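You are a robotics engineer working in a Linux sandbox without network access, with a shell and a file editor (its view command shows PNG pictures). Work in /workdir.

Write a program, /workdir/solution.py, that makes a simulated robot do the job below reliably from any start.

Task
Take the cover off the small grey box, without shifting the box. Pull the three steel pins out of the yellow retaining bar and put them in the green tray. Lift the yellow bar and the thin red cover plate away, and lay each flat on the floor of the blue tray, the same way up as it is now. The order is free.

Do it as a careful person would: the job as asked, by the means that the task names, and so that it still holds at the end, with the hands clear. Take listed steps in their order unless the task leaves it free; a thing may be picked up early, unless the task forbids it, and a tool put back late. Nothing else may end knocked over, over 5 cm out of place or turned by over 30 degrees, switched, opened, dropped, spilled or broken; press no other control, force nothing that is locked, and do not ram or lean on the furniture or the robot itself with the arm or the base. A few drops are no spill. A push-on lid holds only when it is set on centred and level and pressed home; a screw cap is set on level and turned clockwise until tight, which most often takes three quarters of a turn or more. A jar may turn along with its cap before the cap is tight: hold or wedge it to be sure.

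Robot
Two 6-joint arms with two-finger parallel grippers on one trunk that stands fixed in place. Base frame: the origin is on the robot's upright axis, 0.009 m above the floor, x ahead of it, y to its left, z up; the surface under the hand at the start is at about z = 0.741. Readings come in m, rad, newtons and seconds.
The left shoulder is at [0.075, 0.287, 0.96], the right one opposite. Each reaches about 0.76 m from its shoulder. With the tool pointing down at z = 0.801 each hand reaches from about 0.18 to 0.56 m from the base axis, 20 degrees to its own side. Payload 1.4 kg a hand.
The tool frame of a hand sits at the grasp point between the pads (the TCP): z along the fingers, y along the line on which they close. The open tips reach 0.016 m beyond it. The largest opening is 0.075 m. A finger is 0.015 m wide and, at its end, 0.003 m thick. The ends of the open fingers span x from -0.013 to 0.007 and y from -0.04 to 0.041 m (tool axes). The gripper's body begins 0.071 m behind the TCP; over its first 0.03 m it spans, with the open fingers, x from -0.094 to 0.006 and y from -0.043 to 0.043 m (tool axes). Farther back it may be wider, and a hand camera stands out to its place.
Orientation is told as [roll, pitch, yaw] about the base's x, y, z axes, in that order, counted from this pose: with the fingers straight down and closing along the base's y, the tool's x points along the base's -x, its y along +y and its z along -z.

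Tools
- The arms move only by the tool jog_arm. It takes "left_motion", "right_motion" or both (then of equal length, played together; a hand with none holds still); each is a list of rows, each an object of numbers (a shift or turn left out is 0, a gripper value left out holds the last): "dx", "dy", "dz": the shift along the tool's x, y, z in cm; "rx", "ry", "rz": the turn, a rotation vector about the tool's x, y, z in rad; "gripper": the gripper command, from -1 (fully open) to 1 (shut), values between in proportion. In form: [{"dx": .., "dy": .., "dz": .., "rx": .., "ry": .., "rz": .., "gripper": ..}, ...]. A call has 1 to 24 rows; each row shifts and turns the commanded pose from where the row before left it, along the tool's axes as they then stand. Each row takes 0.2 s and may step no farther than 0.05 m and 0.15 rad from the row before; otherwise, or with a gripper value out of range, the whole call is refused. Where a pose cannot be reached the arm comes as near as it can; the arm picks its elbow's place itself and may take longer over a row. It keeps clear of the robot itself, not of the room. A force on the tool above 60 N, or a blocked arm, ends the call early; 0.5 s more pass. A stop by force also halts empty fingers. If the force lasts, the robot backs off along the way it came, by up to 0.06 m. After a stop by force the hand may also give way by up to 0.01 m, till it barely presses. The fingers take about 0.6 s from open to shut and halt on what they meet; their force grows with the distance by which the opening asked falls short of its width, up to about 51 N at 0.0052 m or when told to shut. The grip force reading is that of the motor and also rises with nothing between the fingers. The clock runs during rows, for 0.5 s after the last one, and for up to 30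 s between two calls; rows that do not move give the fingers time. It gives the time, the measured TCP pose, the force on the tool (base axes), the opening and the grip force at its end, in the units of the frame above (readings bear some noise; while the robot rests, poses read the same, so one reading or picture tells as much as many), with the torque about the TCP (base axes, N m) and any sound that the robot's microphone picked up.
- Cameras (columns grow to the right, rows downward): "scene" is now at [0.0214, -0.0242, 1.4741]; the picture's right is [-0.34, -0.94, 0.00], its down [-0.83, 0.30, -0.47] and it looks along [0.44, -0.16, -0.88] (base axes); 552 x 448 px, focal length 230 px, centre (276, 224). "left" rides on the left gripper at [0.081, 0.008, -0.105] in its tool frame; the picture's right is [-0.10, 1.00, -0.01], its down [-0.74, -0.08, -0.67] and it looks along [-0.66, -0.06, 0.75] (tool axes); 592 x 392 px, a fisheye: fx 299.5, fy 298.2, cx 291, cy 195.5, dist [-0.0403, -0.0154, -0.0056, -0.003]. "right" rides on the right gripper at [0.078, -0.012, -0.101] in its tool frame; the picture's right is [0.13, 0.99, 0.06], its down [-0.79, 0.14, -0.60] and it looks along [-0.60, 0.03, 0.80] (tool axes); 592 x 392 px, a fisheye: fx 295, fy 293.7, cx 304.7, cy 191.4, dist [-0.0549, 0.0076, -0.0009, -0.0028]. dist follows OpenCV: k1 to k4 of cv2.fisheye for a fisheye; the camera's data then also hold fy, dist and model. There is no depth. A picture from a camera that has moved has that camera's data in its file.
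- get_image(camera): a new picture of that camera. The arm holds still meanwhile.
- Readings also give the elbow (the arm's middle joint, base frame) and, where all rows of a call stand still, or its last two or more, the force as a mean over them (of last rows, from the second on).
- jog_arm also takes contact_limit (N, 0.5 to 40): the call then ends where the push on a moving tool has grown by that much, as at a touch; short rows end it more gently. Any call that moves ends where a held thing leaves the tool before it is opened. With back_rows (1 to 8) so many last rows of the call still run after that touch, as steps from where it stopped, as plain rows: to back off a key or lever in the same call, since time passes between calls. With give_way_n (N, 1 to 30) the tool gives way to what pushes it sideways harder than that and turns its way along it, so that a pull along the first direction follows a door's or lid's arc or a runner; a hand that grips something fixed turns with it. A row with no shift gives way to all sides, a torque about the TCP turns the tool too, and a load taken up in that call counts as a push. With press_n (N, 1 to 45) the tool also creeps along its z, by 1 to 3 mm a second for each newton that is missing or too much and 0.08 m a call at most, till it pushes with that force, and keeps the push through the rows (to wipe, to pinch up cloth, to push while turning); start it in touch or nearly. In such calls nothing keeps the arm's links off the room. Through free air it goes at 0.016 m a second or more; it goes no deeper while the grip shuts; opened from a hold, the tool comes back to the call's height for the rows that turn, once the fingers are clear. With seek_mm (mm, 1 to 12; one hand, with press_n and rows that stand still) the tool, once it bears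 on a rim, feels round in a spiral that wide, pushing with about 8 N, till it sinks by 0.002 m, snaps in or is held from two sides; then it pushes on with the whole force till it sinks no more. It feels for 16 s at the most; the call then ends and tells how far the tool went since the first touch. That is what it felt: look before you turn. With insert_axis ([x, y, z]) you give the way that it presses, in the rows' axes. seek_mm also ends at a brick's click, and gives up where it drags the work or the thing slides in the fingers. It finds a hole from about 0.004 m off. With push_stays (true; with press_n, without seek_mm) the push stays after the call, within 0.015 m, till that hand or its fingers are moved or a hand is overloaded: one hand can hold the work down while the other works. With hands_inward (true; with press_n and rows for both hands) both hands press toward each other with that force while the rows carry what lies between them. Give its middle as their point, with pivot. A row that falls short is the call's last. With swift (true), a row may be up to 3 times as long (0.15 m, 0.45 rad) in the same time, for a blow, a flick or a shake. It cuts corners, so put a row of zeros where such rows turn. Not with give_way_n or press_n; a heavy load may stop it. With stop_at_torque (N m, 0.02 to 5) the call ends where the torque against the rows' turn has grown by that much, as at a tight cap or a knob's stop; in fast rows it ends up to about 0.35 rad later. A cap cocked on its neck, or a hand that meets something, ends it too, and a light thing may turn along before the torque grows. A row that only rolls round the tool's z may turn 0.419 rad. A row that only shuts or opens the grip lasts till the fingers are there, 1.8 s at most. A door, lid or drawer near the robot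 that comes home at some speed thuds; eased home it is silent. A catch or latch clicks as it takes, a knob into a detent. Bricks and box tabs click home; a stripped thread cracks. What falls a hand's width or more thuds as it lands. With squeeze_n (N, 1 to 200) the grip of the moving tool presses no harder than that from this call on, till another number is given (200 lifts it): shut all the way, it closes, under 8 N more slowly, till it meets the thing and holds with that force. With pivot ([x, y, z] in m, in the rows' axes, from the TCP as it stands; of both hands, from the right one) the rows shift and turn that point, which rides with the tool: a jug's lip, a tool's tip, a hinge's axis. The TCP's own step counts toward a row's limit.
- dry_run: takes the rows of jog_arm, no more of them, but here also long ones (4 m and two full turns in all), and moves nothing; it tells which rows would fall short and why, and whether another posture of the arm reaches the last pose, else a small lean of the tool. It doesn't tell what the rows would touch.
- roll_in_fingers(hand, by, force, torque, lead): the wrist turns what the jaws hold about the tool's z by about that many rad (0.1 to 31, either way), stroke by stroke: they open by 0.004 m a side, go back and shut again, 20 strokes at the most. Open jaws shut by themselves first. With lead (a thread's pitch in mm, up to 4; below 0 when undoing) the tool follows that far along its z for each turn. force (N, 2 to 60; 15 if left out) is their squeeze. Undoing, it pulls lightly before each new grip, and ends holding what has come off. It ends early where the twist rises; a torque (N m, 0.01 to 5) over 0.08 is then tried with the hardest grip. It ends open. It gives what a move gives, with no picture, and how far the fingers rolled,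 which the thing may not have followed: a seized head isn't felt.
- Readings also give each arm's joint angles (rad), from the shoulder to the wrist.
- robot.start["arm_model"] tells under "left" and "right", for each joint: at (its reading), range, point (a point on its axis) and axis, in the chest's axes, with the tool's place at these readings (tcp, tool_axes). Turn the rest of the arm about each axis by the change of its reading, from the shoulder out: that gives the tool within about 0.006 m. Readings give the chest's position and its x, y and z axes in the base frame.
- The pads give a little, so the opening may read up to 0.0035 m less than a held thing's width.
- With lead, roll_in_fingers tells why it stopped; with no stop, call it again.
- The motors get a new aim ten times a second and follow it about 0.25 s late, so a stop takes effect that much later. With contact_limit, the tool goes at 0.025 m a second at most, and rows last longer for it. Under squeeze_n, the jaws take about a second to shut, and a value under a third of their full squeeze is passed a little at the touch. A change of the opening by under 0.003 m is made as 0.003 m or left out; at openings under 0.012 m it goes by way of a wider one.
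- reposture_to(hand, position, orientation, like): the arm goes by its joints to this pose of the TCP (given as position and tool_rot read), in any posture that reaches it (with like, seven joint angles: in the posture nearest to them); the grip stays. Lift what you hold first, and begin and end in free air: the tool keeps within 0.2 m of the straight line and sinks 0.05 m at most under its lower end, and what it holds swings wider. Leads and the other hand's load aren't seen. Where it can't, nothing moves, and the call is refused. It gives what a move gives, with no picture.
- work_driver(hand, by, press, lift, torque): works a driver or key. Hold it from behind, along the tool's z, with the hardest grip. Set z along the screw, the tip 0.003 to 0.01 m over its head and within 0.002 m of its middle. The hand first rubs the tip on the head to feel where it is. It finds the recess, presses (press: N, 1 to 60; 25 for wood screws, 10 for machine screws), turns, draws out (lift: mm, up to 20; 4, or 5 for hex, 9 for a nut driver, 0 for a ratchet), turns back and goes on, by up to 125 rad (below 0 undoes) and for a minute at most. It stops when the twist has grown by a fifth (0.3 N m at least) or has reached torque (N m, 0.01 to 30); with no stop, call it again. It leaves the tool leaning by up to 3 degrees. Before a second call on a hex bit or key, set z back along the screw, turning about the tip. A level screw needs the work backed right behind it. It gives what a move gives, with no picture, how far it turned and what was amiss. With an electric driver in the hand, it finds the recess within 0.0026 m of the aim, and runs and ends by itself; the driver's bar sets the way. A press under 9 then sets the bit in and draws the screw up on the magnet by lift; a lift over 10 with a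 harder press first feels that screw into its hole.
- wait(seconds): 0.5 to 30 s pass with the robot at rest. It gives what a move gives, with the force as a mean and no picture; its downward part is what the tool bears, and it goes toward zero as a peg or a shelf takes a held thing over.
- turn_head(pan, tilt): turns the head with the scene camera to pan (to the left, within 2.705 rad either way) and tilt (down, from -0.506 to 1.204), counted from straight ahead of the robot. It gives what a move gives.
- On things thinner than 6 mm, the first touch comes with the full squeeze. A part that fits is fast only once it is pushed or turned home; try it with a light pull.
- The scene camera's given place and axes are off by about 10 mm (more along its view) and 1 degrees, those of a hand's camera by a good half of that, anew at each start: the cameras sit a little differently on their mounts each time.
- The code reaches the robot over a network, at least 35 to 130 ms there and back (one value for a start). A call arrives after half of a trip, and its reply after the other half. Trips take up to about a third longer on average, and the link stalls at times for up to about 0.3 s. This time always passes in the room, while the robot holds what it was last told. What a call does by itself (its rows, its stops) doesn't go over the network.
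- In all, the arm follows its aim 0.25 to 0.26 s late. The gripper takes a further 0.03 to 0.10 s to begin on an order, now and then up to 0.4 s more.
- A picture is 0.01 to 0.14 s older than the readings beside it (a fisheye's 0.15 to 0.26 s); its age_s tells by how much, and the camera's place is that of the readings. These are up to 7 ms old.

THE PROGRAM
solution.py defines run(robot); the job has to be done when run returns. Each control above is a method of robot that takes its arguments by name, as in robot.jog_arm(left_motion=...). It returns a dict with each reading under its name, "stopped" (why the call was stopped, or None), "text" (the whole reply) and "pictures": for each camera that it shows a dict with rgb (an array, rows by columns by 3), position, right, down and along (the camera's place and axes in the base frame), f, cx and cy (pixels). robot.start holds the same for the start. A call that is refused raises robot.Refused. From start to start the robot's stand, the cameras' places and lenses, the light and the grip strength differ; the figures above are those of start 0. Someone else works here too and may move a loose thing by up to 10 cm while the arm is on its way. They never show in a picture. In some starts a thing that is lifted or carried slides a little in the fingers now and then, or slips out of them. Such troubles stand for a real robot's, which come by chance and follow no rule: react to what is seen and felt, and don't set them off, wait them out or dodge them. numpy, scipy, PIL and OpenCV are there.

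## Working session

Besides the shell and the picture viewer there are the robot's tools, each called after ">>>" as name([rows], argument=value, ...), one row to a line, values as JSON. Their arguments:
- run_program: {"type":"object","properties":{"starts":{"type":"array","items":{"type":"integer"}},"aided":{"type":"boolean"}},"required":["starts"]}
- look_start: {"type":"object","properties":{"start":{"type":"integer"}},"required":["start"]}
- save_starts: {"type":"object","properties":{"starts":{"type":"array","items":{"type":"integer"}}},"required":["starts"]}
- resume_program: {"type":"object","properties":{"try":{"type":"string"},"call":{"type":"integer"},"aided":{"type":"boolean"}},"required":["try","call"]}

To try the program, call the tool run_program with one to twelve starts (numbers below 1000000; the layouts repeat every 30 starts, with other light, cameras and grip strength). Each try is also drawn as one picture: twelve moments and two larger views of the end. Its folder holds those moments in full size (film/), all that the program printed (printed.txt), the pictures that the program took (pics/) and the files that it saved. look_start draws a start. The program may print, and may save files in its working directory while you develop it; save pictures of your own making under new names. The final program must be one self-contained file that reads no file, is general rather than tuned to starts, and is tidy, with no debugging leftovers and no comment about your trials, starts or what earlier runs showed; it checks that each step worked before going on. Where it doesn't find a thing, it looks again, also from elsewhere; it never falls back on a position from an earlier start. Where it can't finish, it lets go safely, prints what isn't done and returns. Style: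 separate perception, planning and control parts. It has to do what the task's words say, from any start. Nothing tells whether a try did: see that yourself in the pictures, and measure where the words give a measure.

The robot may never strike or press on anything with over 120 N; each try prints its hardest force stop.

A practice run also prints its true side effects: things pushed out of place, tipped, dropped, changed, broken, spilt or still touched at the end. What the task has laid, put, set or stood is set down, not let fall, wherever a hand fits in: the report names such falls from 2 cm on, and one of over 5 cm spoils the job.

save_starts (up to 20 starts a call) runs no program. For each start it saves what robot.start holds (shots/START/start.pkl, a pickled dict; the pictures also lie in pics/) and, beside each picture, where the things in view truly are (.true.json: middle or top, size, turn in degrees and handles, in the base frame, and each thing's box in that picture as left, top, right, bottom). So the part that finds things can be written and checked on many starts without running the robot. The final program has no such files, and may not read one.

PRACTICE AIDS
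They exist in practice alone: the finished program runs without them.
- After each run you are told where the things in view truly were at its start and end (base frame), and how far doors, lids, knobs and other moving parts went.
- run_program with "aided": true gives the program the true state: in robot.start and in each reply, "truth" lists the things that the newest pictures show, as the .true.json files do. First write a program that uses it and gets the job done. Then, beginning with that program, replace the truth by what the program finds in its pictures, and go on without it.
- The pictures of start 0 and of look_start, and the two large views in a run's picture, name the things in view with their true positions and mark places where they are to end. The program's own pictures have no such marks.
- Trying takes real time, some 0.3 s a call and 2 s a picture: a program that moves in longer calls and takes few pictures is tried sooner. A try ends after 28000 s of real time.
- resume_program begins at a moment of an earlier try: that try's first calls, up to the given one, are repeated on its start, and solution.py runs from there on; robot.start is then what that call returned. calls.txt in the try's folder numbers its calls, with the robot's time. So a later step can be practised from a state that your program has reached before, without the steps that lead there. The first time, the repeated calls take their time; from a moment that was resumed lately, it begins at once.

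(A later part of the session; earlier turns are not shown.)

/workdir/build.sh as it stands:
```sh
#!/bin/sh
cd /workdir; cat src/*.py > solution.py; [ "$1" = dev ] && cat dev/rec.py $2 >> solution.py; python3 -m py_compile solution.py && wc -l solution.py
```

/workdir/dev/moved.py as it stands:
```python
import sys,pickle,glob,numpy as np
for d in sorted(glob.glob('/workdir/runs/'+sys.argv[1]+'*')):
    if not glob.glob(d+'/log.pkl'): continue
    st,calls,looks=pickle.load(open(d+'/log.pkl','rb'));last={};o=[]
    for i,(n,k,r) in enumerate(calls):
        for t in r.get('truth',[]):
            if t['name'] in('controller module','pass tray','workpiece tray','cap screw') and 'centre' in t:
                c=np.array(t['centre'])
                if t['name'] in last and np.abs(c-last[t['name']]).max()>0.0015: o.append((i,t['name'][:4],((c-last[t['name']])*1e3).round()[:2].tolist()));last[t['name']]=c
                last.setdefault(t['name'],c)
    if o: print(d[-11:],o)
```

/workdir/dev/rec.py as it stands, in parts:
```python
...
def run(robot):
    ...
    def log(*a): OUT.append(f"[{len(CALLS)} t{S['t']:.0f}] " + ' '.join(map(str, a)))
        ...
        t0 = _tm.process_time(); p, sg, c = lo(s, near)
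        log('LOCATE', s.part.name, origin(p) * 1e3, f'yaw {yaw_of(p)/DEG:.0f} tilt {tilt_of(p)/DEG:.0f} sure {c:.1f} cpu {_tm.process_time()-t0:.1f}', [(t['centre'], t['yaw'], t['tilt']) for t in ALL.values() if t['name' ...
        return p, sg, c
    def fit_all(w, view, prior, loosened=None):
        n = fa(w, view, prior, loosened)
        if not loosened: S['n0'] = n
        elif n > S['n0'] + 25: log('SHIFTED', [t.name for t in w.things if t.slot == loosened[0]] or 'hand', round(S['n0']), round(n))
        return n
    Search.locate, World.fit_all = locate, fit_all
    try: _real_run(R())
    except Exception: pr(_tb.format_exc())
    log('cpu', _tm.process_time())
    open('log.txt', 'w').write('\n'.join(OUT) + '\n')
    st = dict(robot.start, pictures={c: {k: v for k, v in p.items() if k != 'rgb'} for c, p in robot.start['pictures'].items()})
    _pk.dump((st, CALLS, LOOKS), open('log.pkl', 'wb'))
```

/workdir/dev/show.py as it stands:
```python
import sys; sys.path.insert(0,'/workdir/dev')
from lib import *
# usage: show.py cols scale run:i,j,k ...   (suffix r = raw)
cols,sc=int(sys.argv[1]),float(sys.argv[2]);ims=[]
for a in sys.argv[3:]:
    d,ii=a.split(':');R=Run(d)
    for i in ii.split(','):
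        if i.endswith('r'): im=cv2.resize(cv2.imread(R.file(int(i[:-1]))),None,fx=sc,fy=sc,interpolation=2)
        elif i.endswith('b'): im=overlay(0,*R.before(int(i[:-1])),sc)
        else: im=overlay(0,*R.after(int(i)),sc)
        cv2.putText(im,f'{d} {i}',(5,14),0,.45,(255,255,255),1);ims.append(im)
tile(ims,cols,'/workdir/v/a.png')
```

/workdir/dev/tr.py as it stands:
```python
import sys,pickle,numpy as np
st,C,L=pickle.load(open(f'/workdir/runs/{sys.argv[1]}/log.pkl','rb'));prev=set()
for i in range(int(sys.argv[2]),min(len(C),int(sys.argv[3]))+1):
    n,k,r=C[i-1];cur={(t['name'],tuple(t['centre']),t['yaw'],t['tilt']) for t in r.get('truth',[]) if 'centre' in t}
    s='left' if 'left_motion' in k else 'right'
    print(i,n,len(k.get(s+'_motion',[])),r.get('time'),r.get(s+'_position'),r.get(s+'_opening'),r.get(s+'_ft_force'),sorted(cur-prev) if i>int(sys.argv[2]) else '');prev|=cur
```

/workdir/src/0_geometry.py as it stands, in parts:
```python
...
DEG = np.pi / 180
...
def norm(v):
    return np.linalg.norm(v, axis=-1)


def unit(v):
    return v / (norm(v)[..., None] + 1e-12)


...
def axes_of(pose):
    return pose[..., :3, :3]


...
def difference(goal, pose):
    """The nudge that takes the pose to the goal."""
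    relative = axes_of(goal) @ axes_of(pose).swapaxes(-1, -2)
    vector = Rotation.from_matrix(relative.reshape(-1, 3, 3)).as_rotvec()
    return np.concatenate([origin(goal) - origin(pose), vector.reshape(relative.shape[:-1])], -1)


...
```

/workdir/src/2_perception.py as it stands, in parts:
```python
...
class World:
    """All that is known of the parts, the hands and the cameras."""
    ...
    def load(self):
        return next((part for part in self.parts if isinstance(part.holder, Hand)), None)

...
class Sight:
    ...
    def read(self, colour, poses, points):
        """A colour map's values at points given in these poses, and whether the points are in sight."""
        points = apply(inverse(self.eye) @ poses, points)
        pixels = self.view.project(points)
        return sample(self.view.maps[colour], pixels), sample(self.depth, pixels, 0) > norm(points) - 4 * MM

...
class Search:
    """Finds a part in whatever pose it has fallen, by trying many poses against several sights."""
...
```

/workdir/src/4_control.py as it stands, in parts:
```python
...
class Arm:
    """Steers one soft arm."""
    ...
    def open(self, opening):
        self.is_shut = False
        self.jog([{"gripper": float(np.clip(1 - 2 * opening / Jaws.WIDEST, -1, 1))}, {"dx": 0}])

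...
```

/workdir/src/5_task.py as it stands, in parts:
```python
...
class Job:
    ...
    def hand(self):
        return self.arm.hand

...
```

>>> run_program(starts=[132,133,134,135,136,137,138,139,140,141,142,143], aided=true)

```text
start 132: the program ran to its end; ended at 378 s after 228 calls; force stops 0; side effects: none; picture: runs/025_start132/film.png
truly, at the start (base frame, m): dowel pin middle [0.553, 0.032, 0.837], turned -137.0 degrees; pass tray top [0.423, 0.089, 0.755], turned -47.0 degrees; dowel pin middle [0.471, -0.044, 0.837], turned -137.0 degrees; dowel pin holder middle [0.512, -0.006, 0.823], turned -137.0 degrees; workpiece tray top [0.621, -0.123, 0.755], turned -137.0 degrees; blank plate middle [0.512, -0.006, 0.813], turned -137.0 degrees; controller module middle [0.512, -0.006, 0.781], turned -47.0 degrees; pass tray middle [0.423, 0.089, 0.763], turned -47.0 degrees; workpiece tray middle [0.621, -0.123, 0.758], turned -137.0 degrees; cap screw middle [0.676, 0.221, 0.758], turned -167.0 degrees
truly, at the end (base frame, m): dowel pin middle [0.44, 0.106, 0.773], turned -138.0 degrees; pass tray top [0.423, 0.089, 0.755], turned -47.0 degrees; dowel pin middle [0.372, 0.075, 0.773], turned -137.0 degrees; dowel pin middle [0.405, 0.073, 0.773], turned -137.0 degrees; dowel pin holder middle [0.617, -0.125, 0.763], turned 178.0 degrees; workpiece tray top [0.621, -0.122, 0.755], turned -137.0 degrees; blank plate middle [0.623, -0.074, 0.757], turned -137.0 degrees; controller module middle [0.512, -0.006, 0.781], turned -47.0 degrees; pass tray middle [0.423, 0.089, 0.763], turned -47.0 degrees
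Trouble: stopped in row 18 (right hand): the held thing left the tool; the commanded pose is now the measured one
Done: the pins are in the green tray, and the bar and the plate lie flat in the blue tray.
Not checked: the plate slipped out on the way, and its two faces look alike.

start 133: the program ran to its end; ended at 304 s after 188 calls; force stops 0; side effects: none; picture: runs/025_start133/film.png
truly, at the start (base frame, m): dowel pin middle [0.525, 0.04, 0.831], turned -130.0 degrees; pass tray top [0.389, 0.081, 0.749], turned -40.0 degrees; dowel pin middle [0.489, -0.003, 0.831], turned -130.0 degrees; dowel pin middle [0.453, -0.046, 0.831], turned -130.0 degrees; dowel pin holder middle [0.489, -0.003, 0.817], turned -130.0 degrees; workpiece tray top [0.612, -0.105, 0.749], turned -130.0 degrees; blank plate middle [0.489, -0.003, 0.807], turned -130.0 degrees; controller module middle [0.489, -0.003, 0.775], turned -40.0 degrees; pass tray middle [0.389, 0.081, 0.757], turned -40.0 degrees; cap screw middle [0.52, 0.241, 0.752], turned -153.0 degrees; workpiece tray middle [0.612, -0.105, 0.752], turned -130.0 degrees
truly, at the end (base frame, m): dowel pin middle [0.409, 0.105, 0.767], turned -133.0 degrees; pass tray top [0.389, 0.081, 0.749], turned -40.0 degrees; dowel pin middle [0.408, 0.067, 0.767], turned -160.0 degrees; dowel pin middle [0.373, 0.063, 0.767], turned -130.0 degrees; dowel pin holder middle [0.575, -0.069, 0.757], turned -129.0 degrees; workpiece tray top [0.612, -0.105, 0.749], turned -130.0 degrees; blank plate middle [0.609, -0.127, 0.751], turned -145.0 degrees; controller module middle [0.489, -0.003, 0.775], turned -40.0 degrees; cap screw middle [0.52, 0.241, 0.752], turned -153.0 degrees; pass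 tray middle [0.389, 0.081, 0.757], turned -40.0 degrees
Done: the pins are in the green tray, and the bar and the plate lie flat in the blue tray.

start 134: the program ran to its end; ended at 304 s after 191 calls; force stops 0; side effects: none; picture: runs/025_start134/film.png
truly, at the start (base frame, m): dowel pin middle [0.522, -0.01, 0.831], turned -138.0 degrees; pass tray top [0.393, 0.048, 0.749], turned -48.0 degrees; dowel pin holder middle [0.481, -0.048, 0.817], turned -138.0 degrees; workpiece tray top [0.589, -0.166, 0.749], turned -138.0 degrees; blank plate middle [0.481, -0.048, 0.807], turned -138.0 degrees; controller module middle [0.481, -0.048, 0.775], turned -48.0 degrees; pass tray middle [0.393, 0.048, 0.758], turned -48.0 degrees; workpiece tray middle [0.589, -0.166, 0.752], turned -138.0 degrees; cap screw middle [0.63, 0.188, 0.752], turned 168.0 degrees
truly, at the end (base frame, m): dowel pin middle [0.422, 0.064, 0.767], turned -138.0 degrees; pass tray top [0.393, 0.048, 0.749], turned -48.0 degrees; dowel pin middle [0.388, 0.065, 0.767], turned -115.0 degrees; dowel pin middle [0.376, 0.032, 0.767], turned -138.0 degrees; dowel pin holder middle [0.585, -0.169, 0.757], turned 177.0 degrees; workpiece tray top [0.589, -0.166, 0.749], turned -138.0 degrees; blank plate middle [0.59, -0.117, 0.751], turned -138.0 degrees; controller module middle [0.481, -0.048, 0.775], turned -48.0 degrees; pass tray middle [0.393, 0.048, 0.758], turned -48.0 degrees; workpiece tray middle [0.589, -0.166, 0.752], turned -138.0 degrees
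Done: the pins are in the green tray, and the bar and the plate lie flat in the blue tray.

start 135: the program ran to its end; ended at 280 s after 176 calls; force stops 0; side effects: none; picture: runs/025_start135/film.png
truly, at the start (base frame, m): dowel pin middle [0.514, 0.025, 0.839], turned -95.0 degrees; pass tray top [0.379, -0.02, 0.757], turned -5.0 degrees; dowel pin middle [0.509, -0.031, 0.839], turned -95.0 degrees; dowel pin middle [0.504, -0.087, 0.839], turned -95.0 degrees; dowel pin holder middle [0.509, -0.031, 0.825], turned -95.0 degrees; workpiece tray top [0.668, -0.044, 0.757], turned -95.0 degrees; blank plate middle [0.509, -0.031, 0.815], turned -95.0 degrees; controller module middle [0.509, -0.031, 0.783], turned -5.0 degrees; pass tray middle [0.379, -0.02, 0.766], turned -5.0 degrees; cap screw middle [0.466, 0.157, 0.76], turned -56.0 degrees; workpiece tray middle [0.668, -0.044, 0.76], turned -95.0 degrees
truly, at the end (base frame, m): dowel pin middle [0.383, 0.011, 0.775], turned -95.0 degrees; pass tray top [0.379, -0.02, 0.757], turned -5.0 degrees; dowel pin middle [0.402, -0.022, 0.775], turned -94.0 degrees; dowel pin middle [0.377, -0.044, 0.775], turned -94.0 degrees; dowel pin holder middle [0.668, -0.05, 0.765], turned -139.0 degrees; workpiece tray top [0.668, -0.044, 0.757], turned -95.0 degrees; blank plate middle [0.64, -0.014, 0.759], turned -140.0 degrees; controller module middle [0.509, -0.031, 0.783], turned -5.0 degrees; cap screw middle [0.466, 0.157, 0.76], turned -56.0 degrees; pass tray middle [0.379, -0.02, 0.766], turned -5.0 degrees
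Done: the pins are in the green tray, and the bar and the plate lie flat in the blue tray.

start 136: the program ran to its end; ended at 395 s after 243 calls; force stops 0; side effects: none; picture: runs/025_start136/film.png
truly, at the start (base frame, m): dowel pin middle [0.534, 0.061, 0.845], turned -129.0 degrees; pass tray top [0.398, 0.098, 0.763], turned -39.0 degrees; dowel pin middle [0.499, 0.017, 0.845], turned -129.0 degrees; dowel pin middle [0.464, -0.027, 0.845], turned -129.0 degrees; dowel pin holder middle [0.499, 0.017, 0.831], turned -129.0 degrees; workpiece tray top [0.624, -0.083, 0.763], turned -129.0 degrees; blank plate middle [0.499, 0.017, 0.821], turned -129.0 degrees; controller module middle [0.499, 0.017, 0.789], turned -39.0 degrees; pass tray middle [0.398, 0.098, 0.771], turned -39.0 degrees; workpiece tray middle [0.624, -0.083, 0.766], turned -129.0 degrees
truly, at the end (base frame, m): dowel pin middle [0.412, 0.117, 0.781], turned -129.0 degrees; pass tray top [0.398, 0.098, 0.763], turned -39.0 degrees; dowel pin middle [0.38, 0.112, 0.781], turned -129.0 degrees; dowel pin middle [0.379, 0.072, 0.781], turned -128.0 degrees; dowel pin holder middle [0.621, -0.089, 0.771], turned -174.0 degrees; workpiece tray top [0.624, -0.083, 0.763], turned -129.0 degrees; blank plate middle [0.595, -0.043, 0.765], turned -134.0 degrees; controller module middle [0.499, 0.018, 0.789], turned -38.0 degrees; pass tray middle [0.398, 0.098, 0.771], turned -39.0 degrees; cap screw middle [0.643, 0.254, 0.766], turned -70.0 degrees
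Trouble: stopped in row 8 (right hand): the held thing left the tool; the commanded pose is now the measured one
Trouble: stopped in row 7 (right hand): the held thing left the tool; the commanded pose is now the measured one
Done: the pins are in the green tray, and the bar and the plate lie flat in the blue tray.
Not checked: the plate slipped out on the way, and its two faces look alike.

start 137: the program ran to its end; ended at 286 s after 179 calls; force stops 0; side effects: none; picture: runs/025_start137/film.png
truly, at the start (base frame, m): dowel pin middle [0.519, 0.031, 0.827], turned -136.0 degrees; pass tray top [0.388, 0.084, 0.745], turned -46.0 degrees; dowel pin middle [0.479, -0.009, 0.827], turned -136.0 degrees; dowel pin middle [0.438, -0.048, 0.827], turned -136.0 degrees; dowel pin holder middle [0.479, -0.009, 0.813], turned -136.0 degrees; workpiece tray top [0.59, -0.123, 0.745], turned -136.0 degrees; blank plate middle [0.479, -0.009, 0.803], turned -136.0 degrees; controller module middle [0.479, -0.009, 0.771], turned -46.0 degrees; pass tray middle [0.388, 0.084, 0.754], turned -46.0 degrees; workpiece tray middle [0.59, -0.123, 0.748], turned -136.0 degrees
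truly, at the end (base frame, m): dowel pin middle [0.411, 0.106, 0.763], turned -136.0 degrees; pass tray top [0.388, 0.084, 0.745], turned -46.0 degrees; dowel pin middle [0.406, 0.068, 0.763], turned -136.0 degrees; dowel pin middle [0.37, 0.069, 0.763], turned -136.0 degrees; dowel pin holder middle [0.592, -0.122, 0.753], turned -176.0 degrees; workpiece tray top [0.59, -0.123, 0.745], turned -136.0 degrees; blank plate middle [0.589, -0.175, 0.747], turned -151.0 degrees; controller module middle [0.479, -0.009, 0.771], turned -46.0 degrees; pass tray middle [0.388, 0.084, 0.754], turned -46.0 degrees; cap screw middle [0.615, 0.196, 0.749], turned -153.0 degrees
Done: the pins are in the green tray, and the bar and the plate lie flat in the blue tray.

start 138: the program ran to its end; ended at 461 s after 317 calls; force stops 0; side effects: none; picture: runs/025_start138/film.png
truly, at the start (base frame, m): pass tray top [0.411, 0.072, 0.747], turned -46.0 degrees; dowel pin middle [0.46, -0.061, 0.829], turned -136.0 degrees; dowel pin holder middle [0.501, -0.022, 0.815], turned -136.0 degrees; workpiece tray top [0.611, -0.138, 0.747], turned -136.0 degrees; blank plate middle [0.501, -0.022, 0.805], turned -136.0 degrees; controller module middle [0.501, -0.022, 0.773], turned -46.0 degrees; pass tray middle [0.411, 0.072, 0.755], turned -46.0 degrees; cap screw middle [0.584, 0.223, 0.75], turned -90.0 degrees; workpiece tray middle [0.611, -0.138, 0.75], turned -136.0 degrees
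truly, at the end (base frame, m): dowel pin middle [0.434, 0.093, 0.765], turned -136.0 degrees; pass tray top [0.411, 0.072, 0.747], turned -46.0 degrees; dowel pin middle [0.428, 0.054, 0.765], turned -136.0 degrees; dowel pin middle [0.393, 0.055, 0.765], turned -134.0 degrees; dowel pin holder middle [0.612, -0.137, 0.755], turned -176.0 degrees; workpiece tray top [0.611, -0.138, 0.747], turned -136.0 degrees; blank plate middle [0.61, -0.189, 0.749], turned -151.0 degrees; controller module middle [0.499, -0.023, 0.773], turned -46.0 degrees; pass tray middle [0.411, 0.072, 0.755], turned -46.0 degrees; cap screw middle [0.584, 0.223, 0.75], turned -90.0 degrees
Trouble: the fingers have no good hold on the red plate
Trouble: the fingers have no good hold on the red plate
Trouble: the fingers have no good hold on the red plate
Trouble: the fingers did not get round the red plate
Done: the pins are in the green tray, and the bar and the plate lie flat in the blue tray.

start 139: the program ran to its end; ended at 372 s after 228 calls; force stops 0; side effects: none; picture: runs/025_start139/film.png
truly, at the start (base frame, m): dowel pin middle [0.49, 0.062, 0.84], turned -130.0 degrees; pass tray top [0.355, 0.103, 0.758], turned -40.0 degrees; dowel pin middle [0.418, -0.024, 0.84], turned -130.0 degrees; dowel pin holder middle [0.454, 0.019, 0.826], turned -130.0 degrees; workpiece tray top [0.576, -0.084, 0.758], turned -130.0 degrees; blank plate middle [0.454, 0.019, 0.816], turned -130.0 degrees; controller module middle [0.454, 0.019, 0.784], turned -40.0 degrees; pass tray middle [0.355, 0.103, 0.767], turned -40.0 degrees; workpiece tray middle [0.576, -0.084, 0.761], turned -130.0 degrees; cap screw middle [0.588, 0.258, 0.761], turned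 -150.0 degrees
truly, at the end (base frame, m): dowel pin middle [0.375, 0.128, 0.776], turned -130.0 degrees; pass tray top [0.355, 0.103, 0.758], turned -40.0 degrees; dowel pin middle [0.341, 0.05, 0.776], turned -132.0 degrees; dowel pin middle [0.34, 0.086, 0.776], turned -130.0 degrees; dowel pin holder middle [0.577, -0.082, 0.766], turned -170.0 degrees; workpiece tray top [0.576, -0.084, 0.758], turned -130.0 degrees; blank plate middle [0.584, -0.131, 0.76], turned -145.0 degrees; controller module middle [0.454, 0.019, 0.784], turned -40.0 degrees; pass tray middle [0.355, 0.103, 0.767], turned -40.0 degrees; cap screw middle [0.588, 0.258, 0.761], turned -150.0 degrees
Trouble: stopped in row 5 (right hand): the held thing left the tool; the commanded pose is now the measured one
Done: the pins are in the green tray, and the bar and the plate lie flat in the blue tray.

start 140: the program ran to its end; ended at 339 s after 207 calls; force stops 0; side effects: none; picture: runs/025_start140/film.png
truly, at the start (base frame, m): pass tray top [0.422, 0.12, 0.759], turned -48.0 degrees; dowel pin middle [0.469, -0.014, 0.841], turned -138.0 degrees; dowel pin holder middle [0.51, 0.024, 0.827], turned -138.0 degrees; workpiece tray top [0.618, -0.094, 0.759], turned -138.0 degrees; blank plate middle [0.51, 0.024, 0.817], turned -138.0 degrees; controller module middle [0.51, 0.024, 0.785], turned -48.0 degrees; pass tray middle [0.422, 0.12, 0.767], turned -48.0 degrees; cap screw middle [0.642, 0.287, 0.762], turned -123.0 degrees; workpiece tray middle [0.618, -0.094, 0.762], turned -138.0 degrees
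truly, at the end (base frame, m): dowel pin middle [0.449, 0.145, 0.777], turned -137.0 degrees; pass tray top [0.422, 0.12, 0.759], turned -48.0 degrees; dowel pin middle [0.404, 0.073, 0.777], turned -107.0 degrees; dowel pin middle [0.406, 0.104, 0.777], turned -137.0 degrees; dowel pin holder middle [0.62, -0.094, 0.767], turned -167.0 degrees; workpiece tray top [0.618, -0.094, 0.759], turned -138.0 degrees; blank plate middle [0.621, -0.142, 0.761], turned -152.0 degrees; controller module middle [0.51, 0.024, 0.785], turned -48.0 degrees; pass tray middle [0.422, 0.12, 0.767], turned -48.0 degrees; cap screw middle [0.642, 0.287, 0.762], turned -123.0 degrees
Trouble: the yellow bar does not show where it was
Done: the pins are in the green tray, and the bar and the plate lie flat in the blue tray.

start 141: the program ran to its end; ended at 327 s after 201 calls; force stops 0; side effects: none; picture: runs/025_start141/film.png
truly, at the start (base frame, m): dowel pin middle [0.527, 0.047, 0.843], turned -131.0 degrees; pass tray top [0.392, 0.091, 0.761], turned -41.0 degrees; dowel pin middle [0.453, -0.037, 0.843], turned -131.0 degrees; dowel pin holder middle [0.49, 0.005, 0.829], turned -131.0 degrees; workpiece tray top [0.61, -0.1, 0.761], turned -131.0 degrees; blank plate middle [0.49, 0.005, 0.819], turned -131.0 degrees; controller module middle [0.49, 0.005, 0.787], turned -41.0 degrees; pass tray middle [0.392, 0.091, 0.77], turned -41.0 degrees; workpiece tray middle [0.61, -0.1, 0.764], turned -131.0 degrees; cap screw middle [0.604, 0.157, 0.765], turned -163.0 degrees
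truly, at the end (base frame, m): dowel pin middle [0.41, 0.108, 0.779], turned -132.0 degrees; pass tray top [0.392, 0.091, 0.761], turned -41.0 degrees; dowel pin middle [0.374, 0.107, 0.779], turned -132.0 degrees; dowel pin middle [0.373, 0.068, 0.779], turned -131.0 degrees; dowel pin holder middle [0.607, -0.102, 0.769], turned -176.0 degrees; workpiece tray top [0.61, -0.1, 0.761], turned -131.0 degrees; blank plate middle [0.613, -0.151, 0.763], turned -146.0 degrees; controller module middle [0.49, 0.005, 0.787], turned -41.0 degrees; pass tray middle [0.392, 0.091, 0.77], turned -41.0 degrees; cap screw middle [0.604, 0.157, 0.765], turned -163.0 degrees
Done: the pins are in the green tray, and the bar and the plate lie flat in the blue tray.

start 142: the program ran to its end; ended at 364 s after 225 calls; force stops 0; side effects: none; picture: runs/025_start142/film.png
truly, at the start (base frame, m): dowel pin middle [0.52, -0.008, 0.844], turned -137.0 degrees; pass tray top [0.391, 0.05, 0.762], turned -47.0 degrees; dowel pin middle [0.479, -0.046, 0.844], turned -137.0 degrees; dowel pin middle [0.438, -0.084, 0.844], turned -137.0 degrees; dowel pin holder middle [0.479, -0.046, 0.83], turned -137.0 degrees; workpiece tray top [0.587, -0.164, 0.762], turned -137.0 degrees; blank plate middle [0.479, -0.046, 0.82], turned -137.0 degrees; controller module middle [0.479, -0.046, 0.788], turned -47.0 degrees; pass tray middle [0.391, 0.05, 0.77], turned -47.0 degrees; workpiece tray middle [0.587, -0.164, 0.765], turned -137.0 degrees; cap screw middle [0.533, 0.179, 0.765], turned 178.0 degrees
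truly, at the end (base frame, m): dowel pin middle [0.412, 0.067, 0.78], turned -138.0 degrees; pass tray top [0.391, 0.05, 0.762], turned -47.0 degrees; dowel pin middle [0.374, 0.0, 0.78], turned -167.0 degrees; dowel pin middle [0.373, 0.033, 0.78], turned -137.0 degrees; dowel pin holder middle [0.586, -0.162, 0.77], turned -177.0 degrees; workpiece tray top [0.587, -0.164, 0.762], turned -137.0 degrees; blank plate middle [0.59, -0.211, 0.764], turned -152.0 degrees; controller module middle [0.479, -0.046, 0.788], turned -47.0 degrees; cap screw middle [0.533, 0.179, 0.765], turned 178.0 degrees; pass tray middle [0.391, 0.05, 0.77], turned -47.0 degrees; workpiece tray middle [0.587, -0.164, 0.765], turned -137.0 degrees
Trouble: the blue tray does not show where it was
Trouble: stopped in row 3 (right hand): the held thing left the tool; the commanded pose is now the measured one
Done: the pins are in the green tray, and the bar and the plate lie flat in the blue tray.

start 143: the program ran to its end; ended at 301 s after 195 calls; force stops 0; side effects: none; picture: runs/025_start143/film.png
truly, at the start (base frame, m): dowel pin middle [0.521, 0.037, 0.836], turned -95.0 degrees; pass tray top [0.387, -0.008, 0.754], turned -5.0 degrees; dowel pin middle [0.516, -0.019, 0.836], turned -95.0 degrees; dowel pin middle [0.512, -0.075, 0.836], turned -95.0 degrees; dowel pin holder middle [0.516, -0.019, 0.822], turned -95.0 degrees; workpiece tray top [0.676, -0.032, 0.754], turned -95.0 degrees; blank plate middle [0.516, -0.019, 0.812], turned -95.0 degrees; controller module middle [0.516, -0.019, 0.78], turned -5.0 degrees; pass tray middle [0.387, -0.008, 0.762], turned -5.0 degrees; cap screw middle [0.441, 0.225, 0.757], turned -138.0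 degrees; workpiece tray middle [0.676, -0.032, 0.757], turned -95.0 degrees
truly, at the end (base frame, m): dowel pin middle [0.392, 0.026, 0.772], turned -95.0 degrees; pass tray top [0.387, -0.008, 0.754], turned -5.0 degrees; dowel pin middle [0.371, -0.001, 0.772], turned -94.0 degrees; dowel pin middle [0.386, -0.034, 0.772], turned -92.0 degrees; dowel pin holder middle [0.675, -0.036, 0.762], turned -138.0 degrees; workpiece tray top [0.676, -0.032, 0.754], turned -95.0 degrees; blank plate middle [0.649, 0.006, 0.756], turned -125.0 degrees; controller module middle [0.516, -0.019, 0.78], turned -5.0 degrees; cap screw middle [0.441, 0.225, 0.757], turned -138.0 degrees; pass tray middle [0.387, -0.008, 0.762], turned -5.0 degrees
Done: the pins are in the green tray, and the bar and the plate lie flat in the blue tray.
```

```bash
cd /workdir && python3 dev/moved.py 025; awk '/plan_pick red/{f=1} f' runs/025_start138/log.txt | cut -c1-175 | sed "s/\['[a-z_]*', //; s/, 'look'\]//" | head -50; OMP_NUM_THREADS=1 python3 dev/tr.py 025_start138 150 300 | cut -c1-250 | grep -v ' wait ' | grep -v get_image | sed 's/jog_arm //'
```

```text
25_start138 [(227, 'cont', [-2.0, -1.0])]
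[150 t227] plan_pick red plate right cost 4.14 w 40/60 lean 20/20 head 43/28 grip [-1.2  0.  16.7] spot [-36. -36.  -1.] yaw -15 tilt 0 q3 1.17/0.88 cpu 0.1
[154 t234] look 40 'approach'  | gre:1.00/121 blu:0.99/139 gre:0.77/153 red:1.00/112 yel:1.00/126 pin1:0.95/60 pin2:0.86/36 pin3:0.88/60
[160 t242] look 41 'approach'  | gre:1.00/128 blu:0.99/138 gre:0.78/160 red:1.00/118 yel:1.00/128 pin1:0.91/64 pin2:0.79/33 pin3:0.83/64
[163 t245] look 42 'approach'  | gre:1.00/128 blu:0.99/138 gre:0.77/162 red:1.00/118 yel:1.00/130 pin1:0.94/64 pin2:0.76/34 pin3:0.84/64
[164 t247] shut [(0.0392, 14.1)]
[165 t247] look 43 'pick'  | gre:1.00/128 blu:0.99/138 gre:0.71/135 red:0.99/74 yel:1.00/128 pin1:0.94/64 pin2:0.82/33 pin3:0.88/64
[165 t247] PRINT Trouble: the fingers have no good hold on the red plate
[175 t262] look 44 'look_at'  | gre:1.00/122 blu:0.99/135 gre:0.94/140 red:1.00/84 yel:1.00/98 pin1:0.92/52 pin2:0.96/45 pin3:0.92/52
[175 t262] plan_pick red plate right cost 4.11 w 40/60 lean 20/20 head 43/28 grip [-1.2  0.  16.7] spot [-36. -36.  -1.] yaw -15 tilt 0 q3 1.20/0.92 cpu 0.2
[179 t268] look 45 'approach'  | gre:1.00/127 blu:0.99/136 gre:0.83/185 red:1.00/112 yel:1.00/126 pin1:0.95/61 pin2:0.83/35 pin3:0.90/63
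[183 t273] look 46 'approach'  | gre:1.00/128 blu:0.99/137 gre:0.77/166 red:1.00/120 yel:1.00/130 pin1:0.92/66 pin2:0.68/34 pin3:0.87/63
[194 t287] look 47 'approach'  | gre:1.00/127 blu:0.99/137 gre:0.77/164 red:1.00/120 yel:1.00/130 pin1:0.95/64 pin2:0.74/34 pin3:0.83/64
[195 t290] shut [(0.0392, 13.5)]
[196 t290] look 48 'pick'  | gre:1.00/128 blu:0.99/138 gre:0.72/136 red:0.99/72 yel:1.00/130 pin1:0.94/64 pin2:0.82/34 pin3:0.83/66
[196 t290] PRINT Trouble: the fingers have no good hold on the red plate
[206 t304] SHIFTED ['red plate'] 678 707
[206 t304] look 49 'look_at'  | gre:1.00/121 blu:0.99/135 gre:0.96/138 red:1.00/84 yel:1.00/98 pin1:0.92/52 pin2:0.95/43 pin3:0.94/52
[206 t304] plan_pick red plate right cost 4.11 w 40/60 lean 20/20 head 43/28 grip [-1.2  0.  16.7] spot [-36. -36.  -1.] yaw -15 tilt 0 q3 1.20/0.92 cpu 0.1
[210 t310] look 50 'approach'  | gre:1.00/125 blu:0.99/136 gre:0.85/186 red:1.00/114 yel:1.00/126 pin1:0.94/63 pin2:0.89/35 pin3:0.92/63
[213 t314] look 51 'approach'  | gre:1.00/128 blu:0.99/137 gre:0.81/187 red:1.00/120 yel:1.00/130 pin1:0.94/64 pin2:0.74/34 pin3:0.88/65
[224 t328] look 52 'approach'  | gre:1.00/128 blu:0.99/138 gre:0.81/177 red:1.00/118 yel:1.00/130 pin1:0.91/64 pin2:0.85/34 pin3:0.86/63
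[227 t331] look 53 'approach'  | gre:1.00/127 blu:0.99/138 gre:0.78/178 red:1.00/120 yel:1.00/130 pin1:0.92/64 pin2:0.82/34 pin3:0.86/63
[228 t334] shut [(0.0448, 14.7)]
[229 t334] look 54 'pick'  | gre:1.00/128 blu:0.99/138 gre:0.67/145 red:1.00/75 yel:1.00/130 pin1:0.92/64 pin2:0.85/33 pin3:0.84/63
[229 t334] PRINT Trouble: the fingers have no good hold on the red plate
[238 t347] look 55 'look_at'  | gre:1.00/121 blu:0.99/131 gre:0.93/138 red:1.00/84 yel:1.00/98 pin1:0.92/52 pin2:0.93/42 pin3:0.92/52
[238 t347] plan_pick red plate right cost 4.10 w 40/60 lean 20/20 head 43/28 grip [-1.2  0.  16.7] spot [-36. -36.  -1.] yaw -15 tilt 0 q3 1.21/0.92 cpu 0.1
[243 t354] look 56 'approach'  | gre:1.00/123 blu:0.99/137 gre:0.84/186 red:1.00/112 yel:1.00/126 pin1:0.93/60 pin2:0.77/35 pin3:0.89/61
[246 t358] look 57 'approach'  | gre:1.00/129 blu:0.99/138 gre:0.79/184 red:1.00/118 yel:1.00/128 pin1:0.94/63 pin2:0.82/33 pin3:0.84/64
[256 t372] PRINT Trouble: the fingers did not get round the red plate
[265 t384] look 58 'look_at'  | gre:1.00/121 blu:0.99/132 gre:0.92/142 red:1.00/84 yel:1.00/98 pin1:0.92/52 pin2:0.95/43 pin3:0.94/52
[265 t384] plan_pick red plate right cost 4.10 w 40/60 lean 20/20 head 43/28 grip [-1.2  0.  16.7] spot [-36. -36.  -1.] yaw -15 tilt 0 q3 1.21/0.92 cpu 0.1
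[269 t391] look 59 'approach'  | gre:1.00/128 blu:1.00/133 gre:0.87/186 red:1.00/112 yel:1.00/124 pin1:0.95/61 pin2:0.81/36 pin3:0.89/63
[272 t394] look 60 'approach'  | gre:1.00/128 blu:0.99/138 gre:0.76/177 red:1.00/120 yel:1.00/130 pin1:0.91/64 pin2:0.82/33 pin3:0.82/62
[277 t400] look 61 'approach'  | gre:1.00/129 blu:0.99/138 gre:0.70/178 red:1.00/118 yel:1.00/130 pin1:0.91/64 pin2:0.82/33 pin3:0.82/62
[278 t403] shut [(0.0392, 14.0)]
[279 t403] look 62 'pick'  | gre:1.00/128 blu:0.99/138 gre:0.77/146 red:0.99/71 yel:1.00/130 pin1:0.94/64 pin2:0.82/34 pin3:0.86/63
[282 t406] look 63 'pick'  | gre:1.00/127 blu:0.99/138 gre:0.82/107 red:0.99/71 yel:1.00/128 pin1:0.97/63 pin2:0.73/33 pin3:0.92/63
[282 t406] plan_place red plate right cost 3.26 w 40/40 lean 20/20 head 43/28 grip [-2.2  0.1 17.3] spot [-36. -36.  -1.] yaw -15 tilt 0 q3 1.19/0.95 cpu 0.1
[287 t417] look 64 'place'  | gre:- blu:0.99/170 gre:0.78/73 red:0.99/72 yel:0.97/108 pin1:- pin2:- pin3:-
[295 t427] look 65 'place'  | gre:- blu:0.99/170 gre:0.86/56 red:0.99/72 yel:0.98/117 pin1:- pin2:- pin3:-
[299 t432] look 66 'place'  | gre:- blu:0.98/167 gre:0.85/55 red:0.98/60 yel:1.00/114 pin1:- pin2:- pin3:-
[305 t439] look 67 'place'  | gre:- blu:0.99/197 gre:0.84/67 red:1.00/100 yel:0.99/143 pin1:- pin2:- pin3:-
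[308 t443] look 68 'look_at'  | gre:- blu:1.00/203 gre:0.80/74 red:1.00/76 yel:1.00/126 pin1:- pin2:- pin3:-
[311 t449] look 69 'look_at'  | gre:1.00/166 blu:1.00/82 gre:1.00/142 red:1.00/10 yel:0.99/88 pin1:0.86/63 pin2:0.96/55 pin3:0.43/60
[314 t454] look 70 'look_at'  | gre:1.00/132 blu:1.00/20 gre:0.97/132 red:- yel:- pin1:0.90/60 pin2:0.89/54 pin3:0.93/60
[317 t461] PRINT Done: the pins are in the green tray, and the bar and the plate lie flat in the blue tray.
[317 t461] cpu 22.143126662
151 2 228.6 [0.6152, -0.1333, 0.8141] 0.0599 [-2.3, -0.7, -0.2] []
152 21 233.3 [0.5051, -0.0136, 0.8509] 0.0599 [-0.4, -0.5, -0.6] []
155 6 236.3 [0.4997, -0.0129, 0.845] 0.0599 [-4.6, -2.7, -1.1] []
157 8 239.5 [0.5005, -0.0116, 0.8338] 0.0599 [-6.0, -3.7, 0.4] []
161 6 243.6 [0.4996, -0.011, 0.8319] 0.0599 [3.3, 1.9, -0.9] []
164 3 247.4 [0.4993, -0.0107, 0.8326] 0.0392 [-4.0, -2.1, -0.3] []
166 2 248.6 [0.4995, -0.0105, 0.833] 0.047 [-2.8, -2.8, -0.5] []
167 12 251.7 [0.4998, -0.012, 0.8607] 0.047 [-7.2, -4.0, -2.1] []
170 2 254.9 [0.5006, -0.0105, 0.8616] 0.0751 [3.1, 1.9, 0.2] []
171 8 257.0 [0.5007, -0.0108, 0.8718] 0.0751 [-2.2, -1.6, -1.2] []
173 10 260.6 [0.478, -0.0148, 0.8998] 0.0751 [5.3, 3.6, 1.6] []
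176 2 263.9 [0.4772, -0.0154, 0.9002] 0.0599 [-3.4, -2.5, -1.4] []
177 13 267.1 [0.4984, -0.0108, 0.8461] 0.0599 [-5.4, -2.4, -0.9] []
180 8 270.8 [0.5012, -0.0118, 0.8307] 0.0599 [8.0, 5.3, -1.3] []
184 6 274.9 [0.5004, -0.0119, 0.8298] 0.0599 [-0.7, -1.1, -0.7] []
186 6 277.7 [0.5023, -0.0105, 0.8318] 0.0599 [2.3, 2.3, 0.2] []
188 6 280.5 [0.501, -0.011, 0.8323] 0.0599 [-8.3, -5.6, -0.3] []
190 6 283.3 [0.5023, -0.0106, 0.8329] 0.0599 [-0.5, -0.7, 0.4] []
192 6 286.1 [0.5006, -0.0108, 0.8308] 0.0599 [-0.1, 0.6, -1.0] []
195 3 289.9 [0.501, -0.0112, 0.833] 0.0392 [-1.5, -0.8, 0.2] [('blank plate', (0.501, -0.022, 0.807), -136.0, 0)]
197 2 291.1 [0.5016, -0.0103, 0.8332] 0.047 [2.6, 1.9, 0.9] [('blank plate', (0.501, -0.022, 0.805), -136.0, 0)]
198 12 294.1 [0.5019, -0.0117, 0.861] 0.047 [-5.3, -3.6, -1.7] []
201 2 297.4 [0.501, -0.011, 0.8628] 0.0751 [-3.1, -1.7, -0.7] []
202 7 299.3 [0.502, -0.0106, 0.8748] 0.0751 [3.6, 2.6, 0.0] []
204 9 302.7 [0.4786, -0.0165, 0.9007] 0.0751 [-4.5, -2.4, -1.6] []
207 2 306.2 [0.4802, -0.0157, 0.9028] 0.0599 [2.6, 1.7, 1.9] []
208 13 309.4 [0.5005, -0.0095, 0.8466] 0.0599 [2.6, 2.2, -0.6] []
211 8 312.8 [0.5013, -0.0114, 0.8326] 0.0599 [6.8, 3.9, -0.1] []
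214 6 315.8 [0.5013, -0.0123, 0.8312] 0.0599 [0.9, 0.5, -1.0] []
216 6 318.6 [0.5016, -0.0128, 0.8316] 0.0599 [0.7, 1.0, -1.8] []
218 6 321.4 [0.5, -0.0128, 0.8297] 0.0599 [-5.8, -3.7, -0.3] []
220 6 324.2 [0.5007, -0.0126, 0.8289] 0.0599 [4.7, 2.6, 0.4] []
222 6 327.0 [0.4993, -0.0133, 0.8291] 0.0599 [-5.6, -3.4, -0.7] []
225 6 330.0 [0.5008, -0.0129, 0.8301] 0.0599 [-4.7, -2.8, 0.3] []
228 3 333.6 [0.499, -0.0137, 0.8282] 0.0448 [-4.2, -2.2, 0.0] [('blank plate', (0.499, -0.023, 0.805), -136.0, 0), ('controller module', (0.499, -0.023, 0.773), -46.0, 0)]
230 2 335.0 [0.5, -0.013, 0.8303] 0.0525 [-3.2, -2.2, -0.9] []
231 12 338.0 [0.4999, -0.0126, 0.8597] 0.0525 [7.2, 4.4, 0.3] []
233 2 340.2 [0.5, -0.0128, 0.8594] 0.0747 [1.4, 0.8, 0.1] []
234 8 342.3 [0.5009, -0.0125, 0.8725] 0.0747 [6.5, 3.7, 0.8] []
236 9 345.8 [0.4766, -0.0198, 0.8994] 0.0747 [5.6, 2.9, 1.1] []
239 2 349.0 [0.477, -0.0195, 0.899] 0.0599 [-0.7, 0.8, -1.0] []
240 12 352.0 [0.4991, -0.014, 0.8477] 0.0599 [-2.4, -1.7, -0.7] []
244 9 356.6 [0.4989, -0.0144, 0.8335] 0.0599 [-1.5, -1.3, -0.4] []
247 6 359.7 [0.4983, -0.0142, 0.8282] 0.0599 [-3.3, -1.1, -0.8] []
249 6 362.5 [0.5007, -0.0128, 0.8331] 0.0599 [-1.2, -0.4, -0.2] []
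251 6 365.3 [0.4994, -0.014, 0.8302] 0.0599 [2.9, 2.3, -1.1] []
253 6 368.1 [0.4984, -0.0133, 0.8298] 0.0599 [4.3, 1.0, 0.1] []
255 6 370.8 [0.5019, -0.0116, 0.8345] 0.0599 [1.9, 1.0, 0.4] []
257 12 374.8 [0.5019, -0.0126, 0.8642] 0.0599 [-3.9, -1.8, -0.5] []
259 2 377.0 [0.5017, -0.0128, 0.8643] 0.0747 [-3.5, -1.5, -1.2] []
260 7 379.0 [0.5007, -0.0122, 0.8721] 0.0747 [3.6, 1.8, 0.5] []
263 9 383.4 [0.4776, -0.0201, 0.896] 0.0747 [-5.4, -2.8, -1.8] []
266 2 386.6 [0.478, -0.0189, 0.8999] 0.0599 [2.4, 0.8, 1.5] []
267 12 389.5 [0.4974, -0.0117, 0.8464] 0.0599 [-4.7, -2.7, -0.8] []
270 8 393.0 [0.5004, -0.0118, 0.8329] 0.0599 [-2.4, -1.2, -0.3] []
273 6 396.0 [0.4989, -0.0126, 0.8302] 0.0599 [0.3, 0.4, -1.2] []
275 6 398.8 [0.4992, -0.0141, 0.8305] 0.0599 [-8.4, -4.8, -0.6] []
278 3 402.6 [0.4993, -0.0125, 0.8312] 0.0392 [0.3, 0.6, -0.6] [('blank plate', (0.5, -0.023, 0.805), -136.0, 0)]
280 7 404.8 [0.5004, -0.0129, 0.8389] 0.0392 [6.4, 4.4, 0.0] [('blank plate', (0.501, -0.023, 0.812), -136.0, 0)]
283 24 411.5 [0.5212, -0.1618, 0.8024] 0.0392 [-7.4, -1.7, 0.0] [('blank plate', (0.52, -0.165, 0.779), -139.0, 0)]
284 14 414.9 [0.6125, -0.1868, 0.7985] 0.0392 [-2.5, 0.5, -0.5] [('blank plate', (0.603, -0.186, 0.771), -150.0, 0)]
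288 6 419.0 [0.6207, -0.1893, 0.7973] 0.0392 [1.1, 0.0, -0.5] [('blank plate', (0.611, -0.188, 0.769), -151.0, 1)]
290 6 421.8 [0.6182, -0.1897, 0.7953] 0.0392 [-2.8, -0.3, 0.0] [('blank plate', (0.608, -0.188, 0.768), -151.0, 1)]
292 8 425.0 [0.6207, -0.1904, 0.7821] 0.0392 [9.4, 1.9, -0.2] [('blank plate', (0.611, -0.189, 0.754), -151.0, 1)]
296 7 429.4 [0.619, -0.189, 0.7769] 0.0392 [9.8, 0.6, -0.4] [('blank plate', (0.61, -0.189, 0.749), -151.0, 0)]
300 2 432.8 [0.6197, -0.1898, 0.777] 0.047 [0.1, -0.4, -0.3] []
```

```bash
cd /workdir && cat > dev/boxshift.py <<'E'
import sys,pickle,glob,os,numpy as np
A=[];nsh=0;deep=0;retry=0
for d in sorted(glob.glob('/workdir/runs/*')):
    if not os.path.exists(d+'/log.pkl') or os.path.basename(d)<sys.argv[1]: continue
    pr=open(d+'/printed.txt').read()
    if 'DROP pin' in pr or 'MOVE' in pr: continue
    st,C,L=pickle.load(open(d+'/log.pkl','rb'))
    B=[t for c in C for t in c[2].get('truth',[]) if t['name']=='controller module']
    if not B: continue
    s=np.linalg.norm(np.subtract(B[-1]['centre'],B[0]['centre']))*1e3
    dp=sum(1 for n,k,r in C if 'squeeze_n' in k and 0.042<r['right_opening']<0.05)
    A.append((round(s,1),B[-1]['yaw']-B[0]['yaw'],dp,pr.count('hold on the red')+pr.count('round the red')+pr.count('row 3 '),os.path.basename(d),'inj' if 'DROP' in pr else ''))
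print(len(A),'deep',sum(a[2] for a in A),'retries',np.bincount([a[3] for a in A]))
for a in sorted(A)[::-1]:
    if a[0]>1.2 or a[2]: print(*a)
E
python3 dev/boxshift.py 013
```

```text
72 deep 4 retries [61  7  2  0  2]
55.2 1.0 0 4 016_start29 
2.2 0.0 1 4 025_start138 
1.4 0.0 0 0 022_start73 inj
1.4 0.0 0 0 022_start71 inj
1.4 0.0 0 0 013_start21 
1.0 0.0 1 1 017_start39 inj
0.0 1.0 2 2 016_start20 
```

```bash
cd /workdir && python3 - <<'E'
s=open('dev/rec.py').read()
if 'CREEP' not in s:
    s=s.replace("    Search.locate, World.fit_all = locate, fit_all\n","""    Search.locate, World.fit_all = locate, fit_all
    cr, at = Arm.creep, Arm.is_at
    def err(a, goal):
        e = -difference(goal, a.hand.pose); y = unit(axes_of(goal)[:, 1] * (X + Y)); A = np.array([np.cross(y, Z), y, Z])
        return np.r_[A @ e[:3] * 1e3, A @ e[3:] / DEG]
    def creep(a, goal, tol):
        b = err(a, goal); cr(a, goal, tol); log('CREEP', round(tol[2] * 1e3, 1), b, err(a, goal))
    def is_at(a, goal, tol): S['goal'] = goal; return at(a, goal, tol)
    sh = Arm.shut
    def shut(a, f):
        b = err(a, S['goal'])
        try: sh(a, f)
        finally: log('SHUT', f, b, err(a, S['goal']), a.hand.opening)
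    Arm.creep, Arm.is_at, Arm.shut = creep, is_at, shut
""")
    open('dev/rec.py','w').write(s)
E
grep -B2 -A1 "does not show" runs/025_start14[02]/log.txt -h | cut -c1-220; python3 dev/slips.py 025
```

```text
[66 t104] look 19 ['step', 'place', 'look']  | gre:0.96/156 blu:- gre:0.70/79 red:0.91/45 yel:0.61/88 pin1:0.93/115 pin2:0.50/58 pin3:0.79/53
[70 t110] look 20 ['step', 'place', 'look'] MISSING yellow bar | gre:0.98/159 blu:- gre:0.90/84 red:0.84/43 yel:0.00/61 pin1:0.85/144 pin2:0.50/24 pin3:0.92/36
[70 t110] PRINT Trouble: the yellow bar does not show where it was
[75 t119] look 21 ['confirm', 'look_at', 'look']  | gre:1.00/117 blu:0.98/129 gre:0.68/100 red:1.00/55 yel:0.81/104 pin1:0.65/52 pin2:0.69/58 pin3:0.77/26
--
[72 t118] SHIFTED ['green tray'] 492 523
[72 t118] look 19 ['step', 'place', 'look'] MISSING blue tray | gre:0.98/154 blu:0.00/23 gre:0.48/110 red:1.00/39 yel:1.00/115 pin1:0.84/106 pin2:1.00/45 pin3:0.96/47
[72 t118] PRINT Trouble: the blue tray does not show where it was
[78 t131] look 20 ['confirm', 'look_at', 'look']  | gre:- blu:1.00/191 gre:0.64/72 red:1.00/35 yel:0.99/84 pin1:- pin2:0.96/45 pin3:0.93/45
025_start132     row 18 / 24 from [ 3 -1 69] tcp [101  54  46] landed [99 27  2] dyaw -1 tilt 0
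025_start136     row 7 / 12 from [39 91 35] tcp [-28 127  48] landed [-11 113   6] dyaw -6 tilt 0
12 2
```

```bash
cd /workdir && OMP_NUM_THREADS=1 python3 dev/show.py 2 1.3 025_start140:19,20 025_start142:18,19
```

```text
(no output)
```

View /workdir/v/a.png

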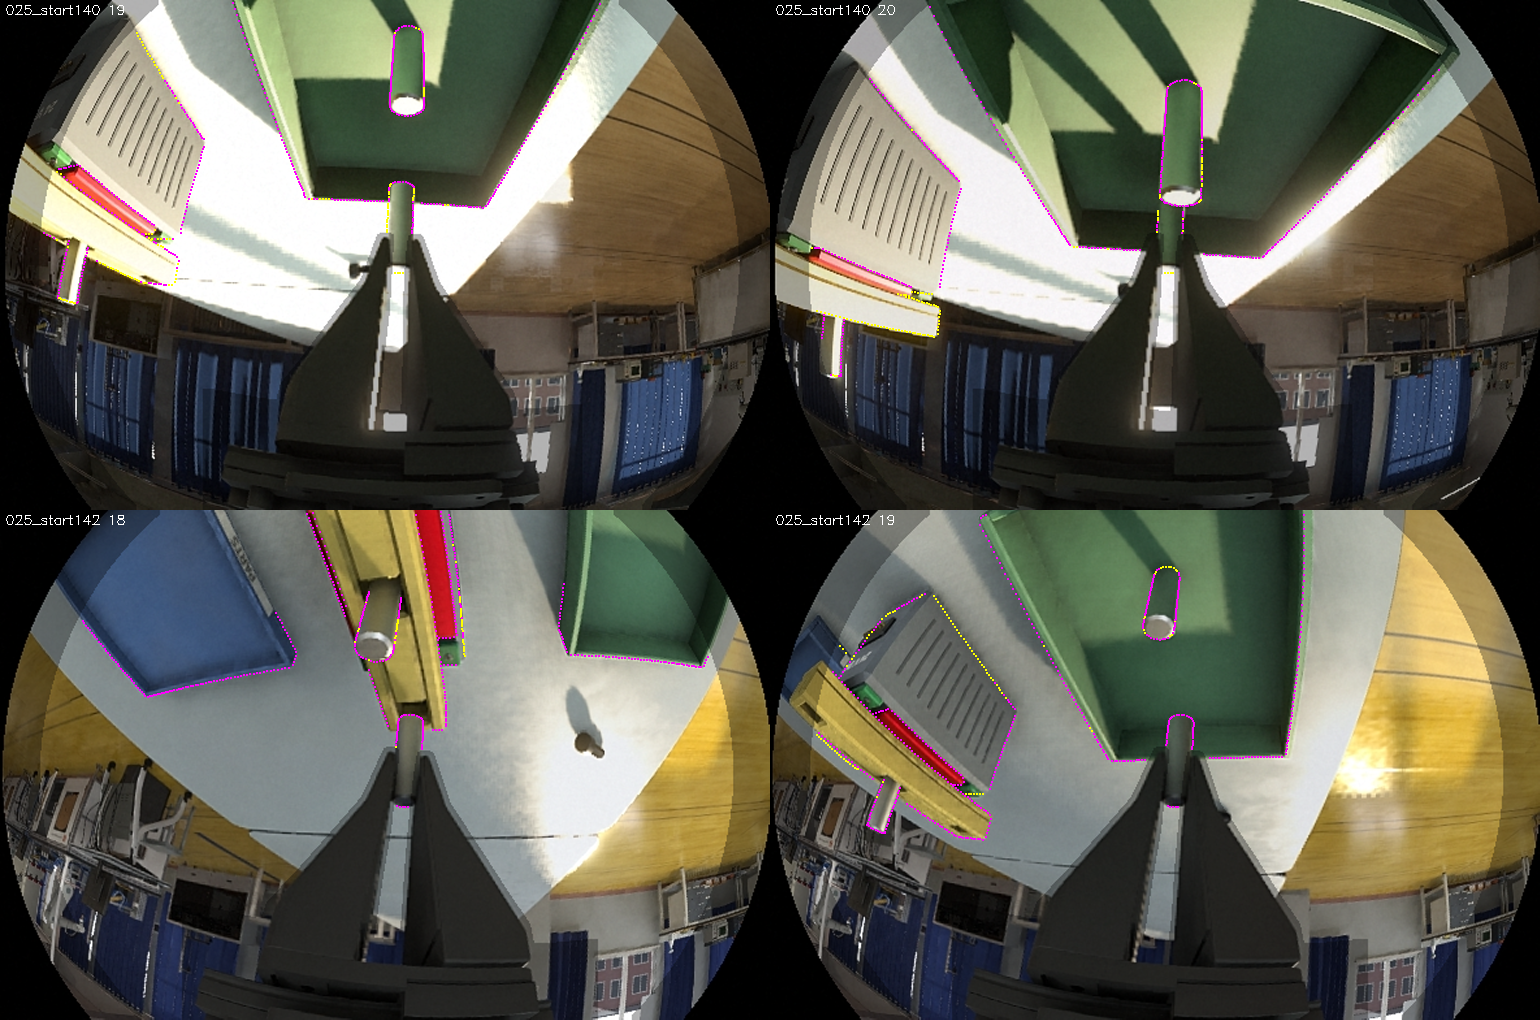

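```bash
cd /workdir && ./build.sh dev
```

```text
1864 solution.py
```

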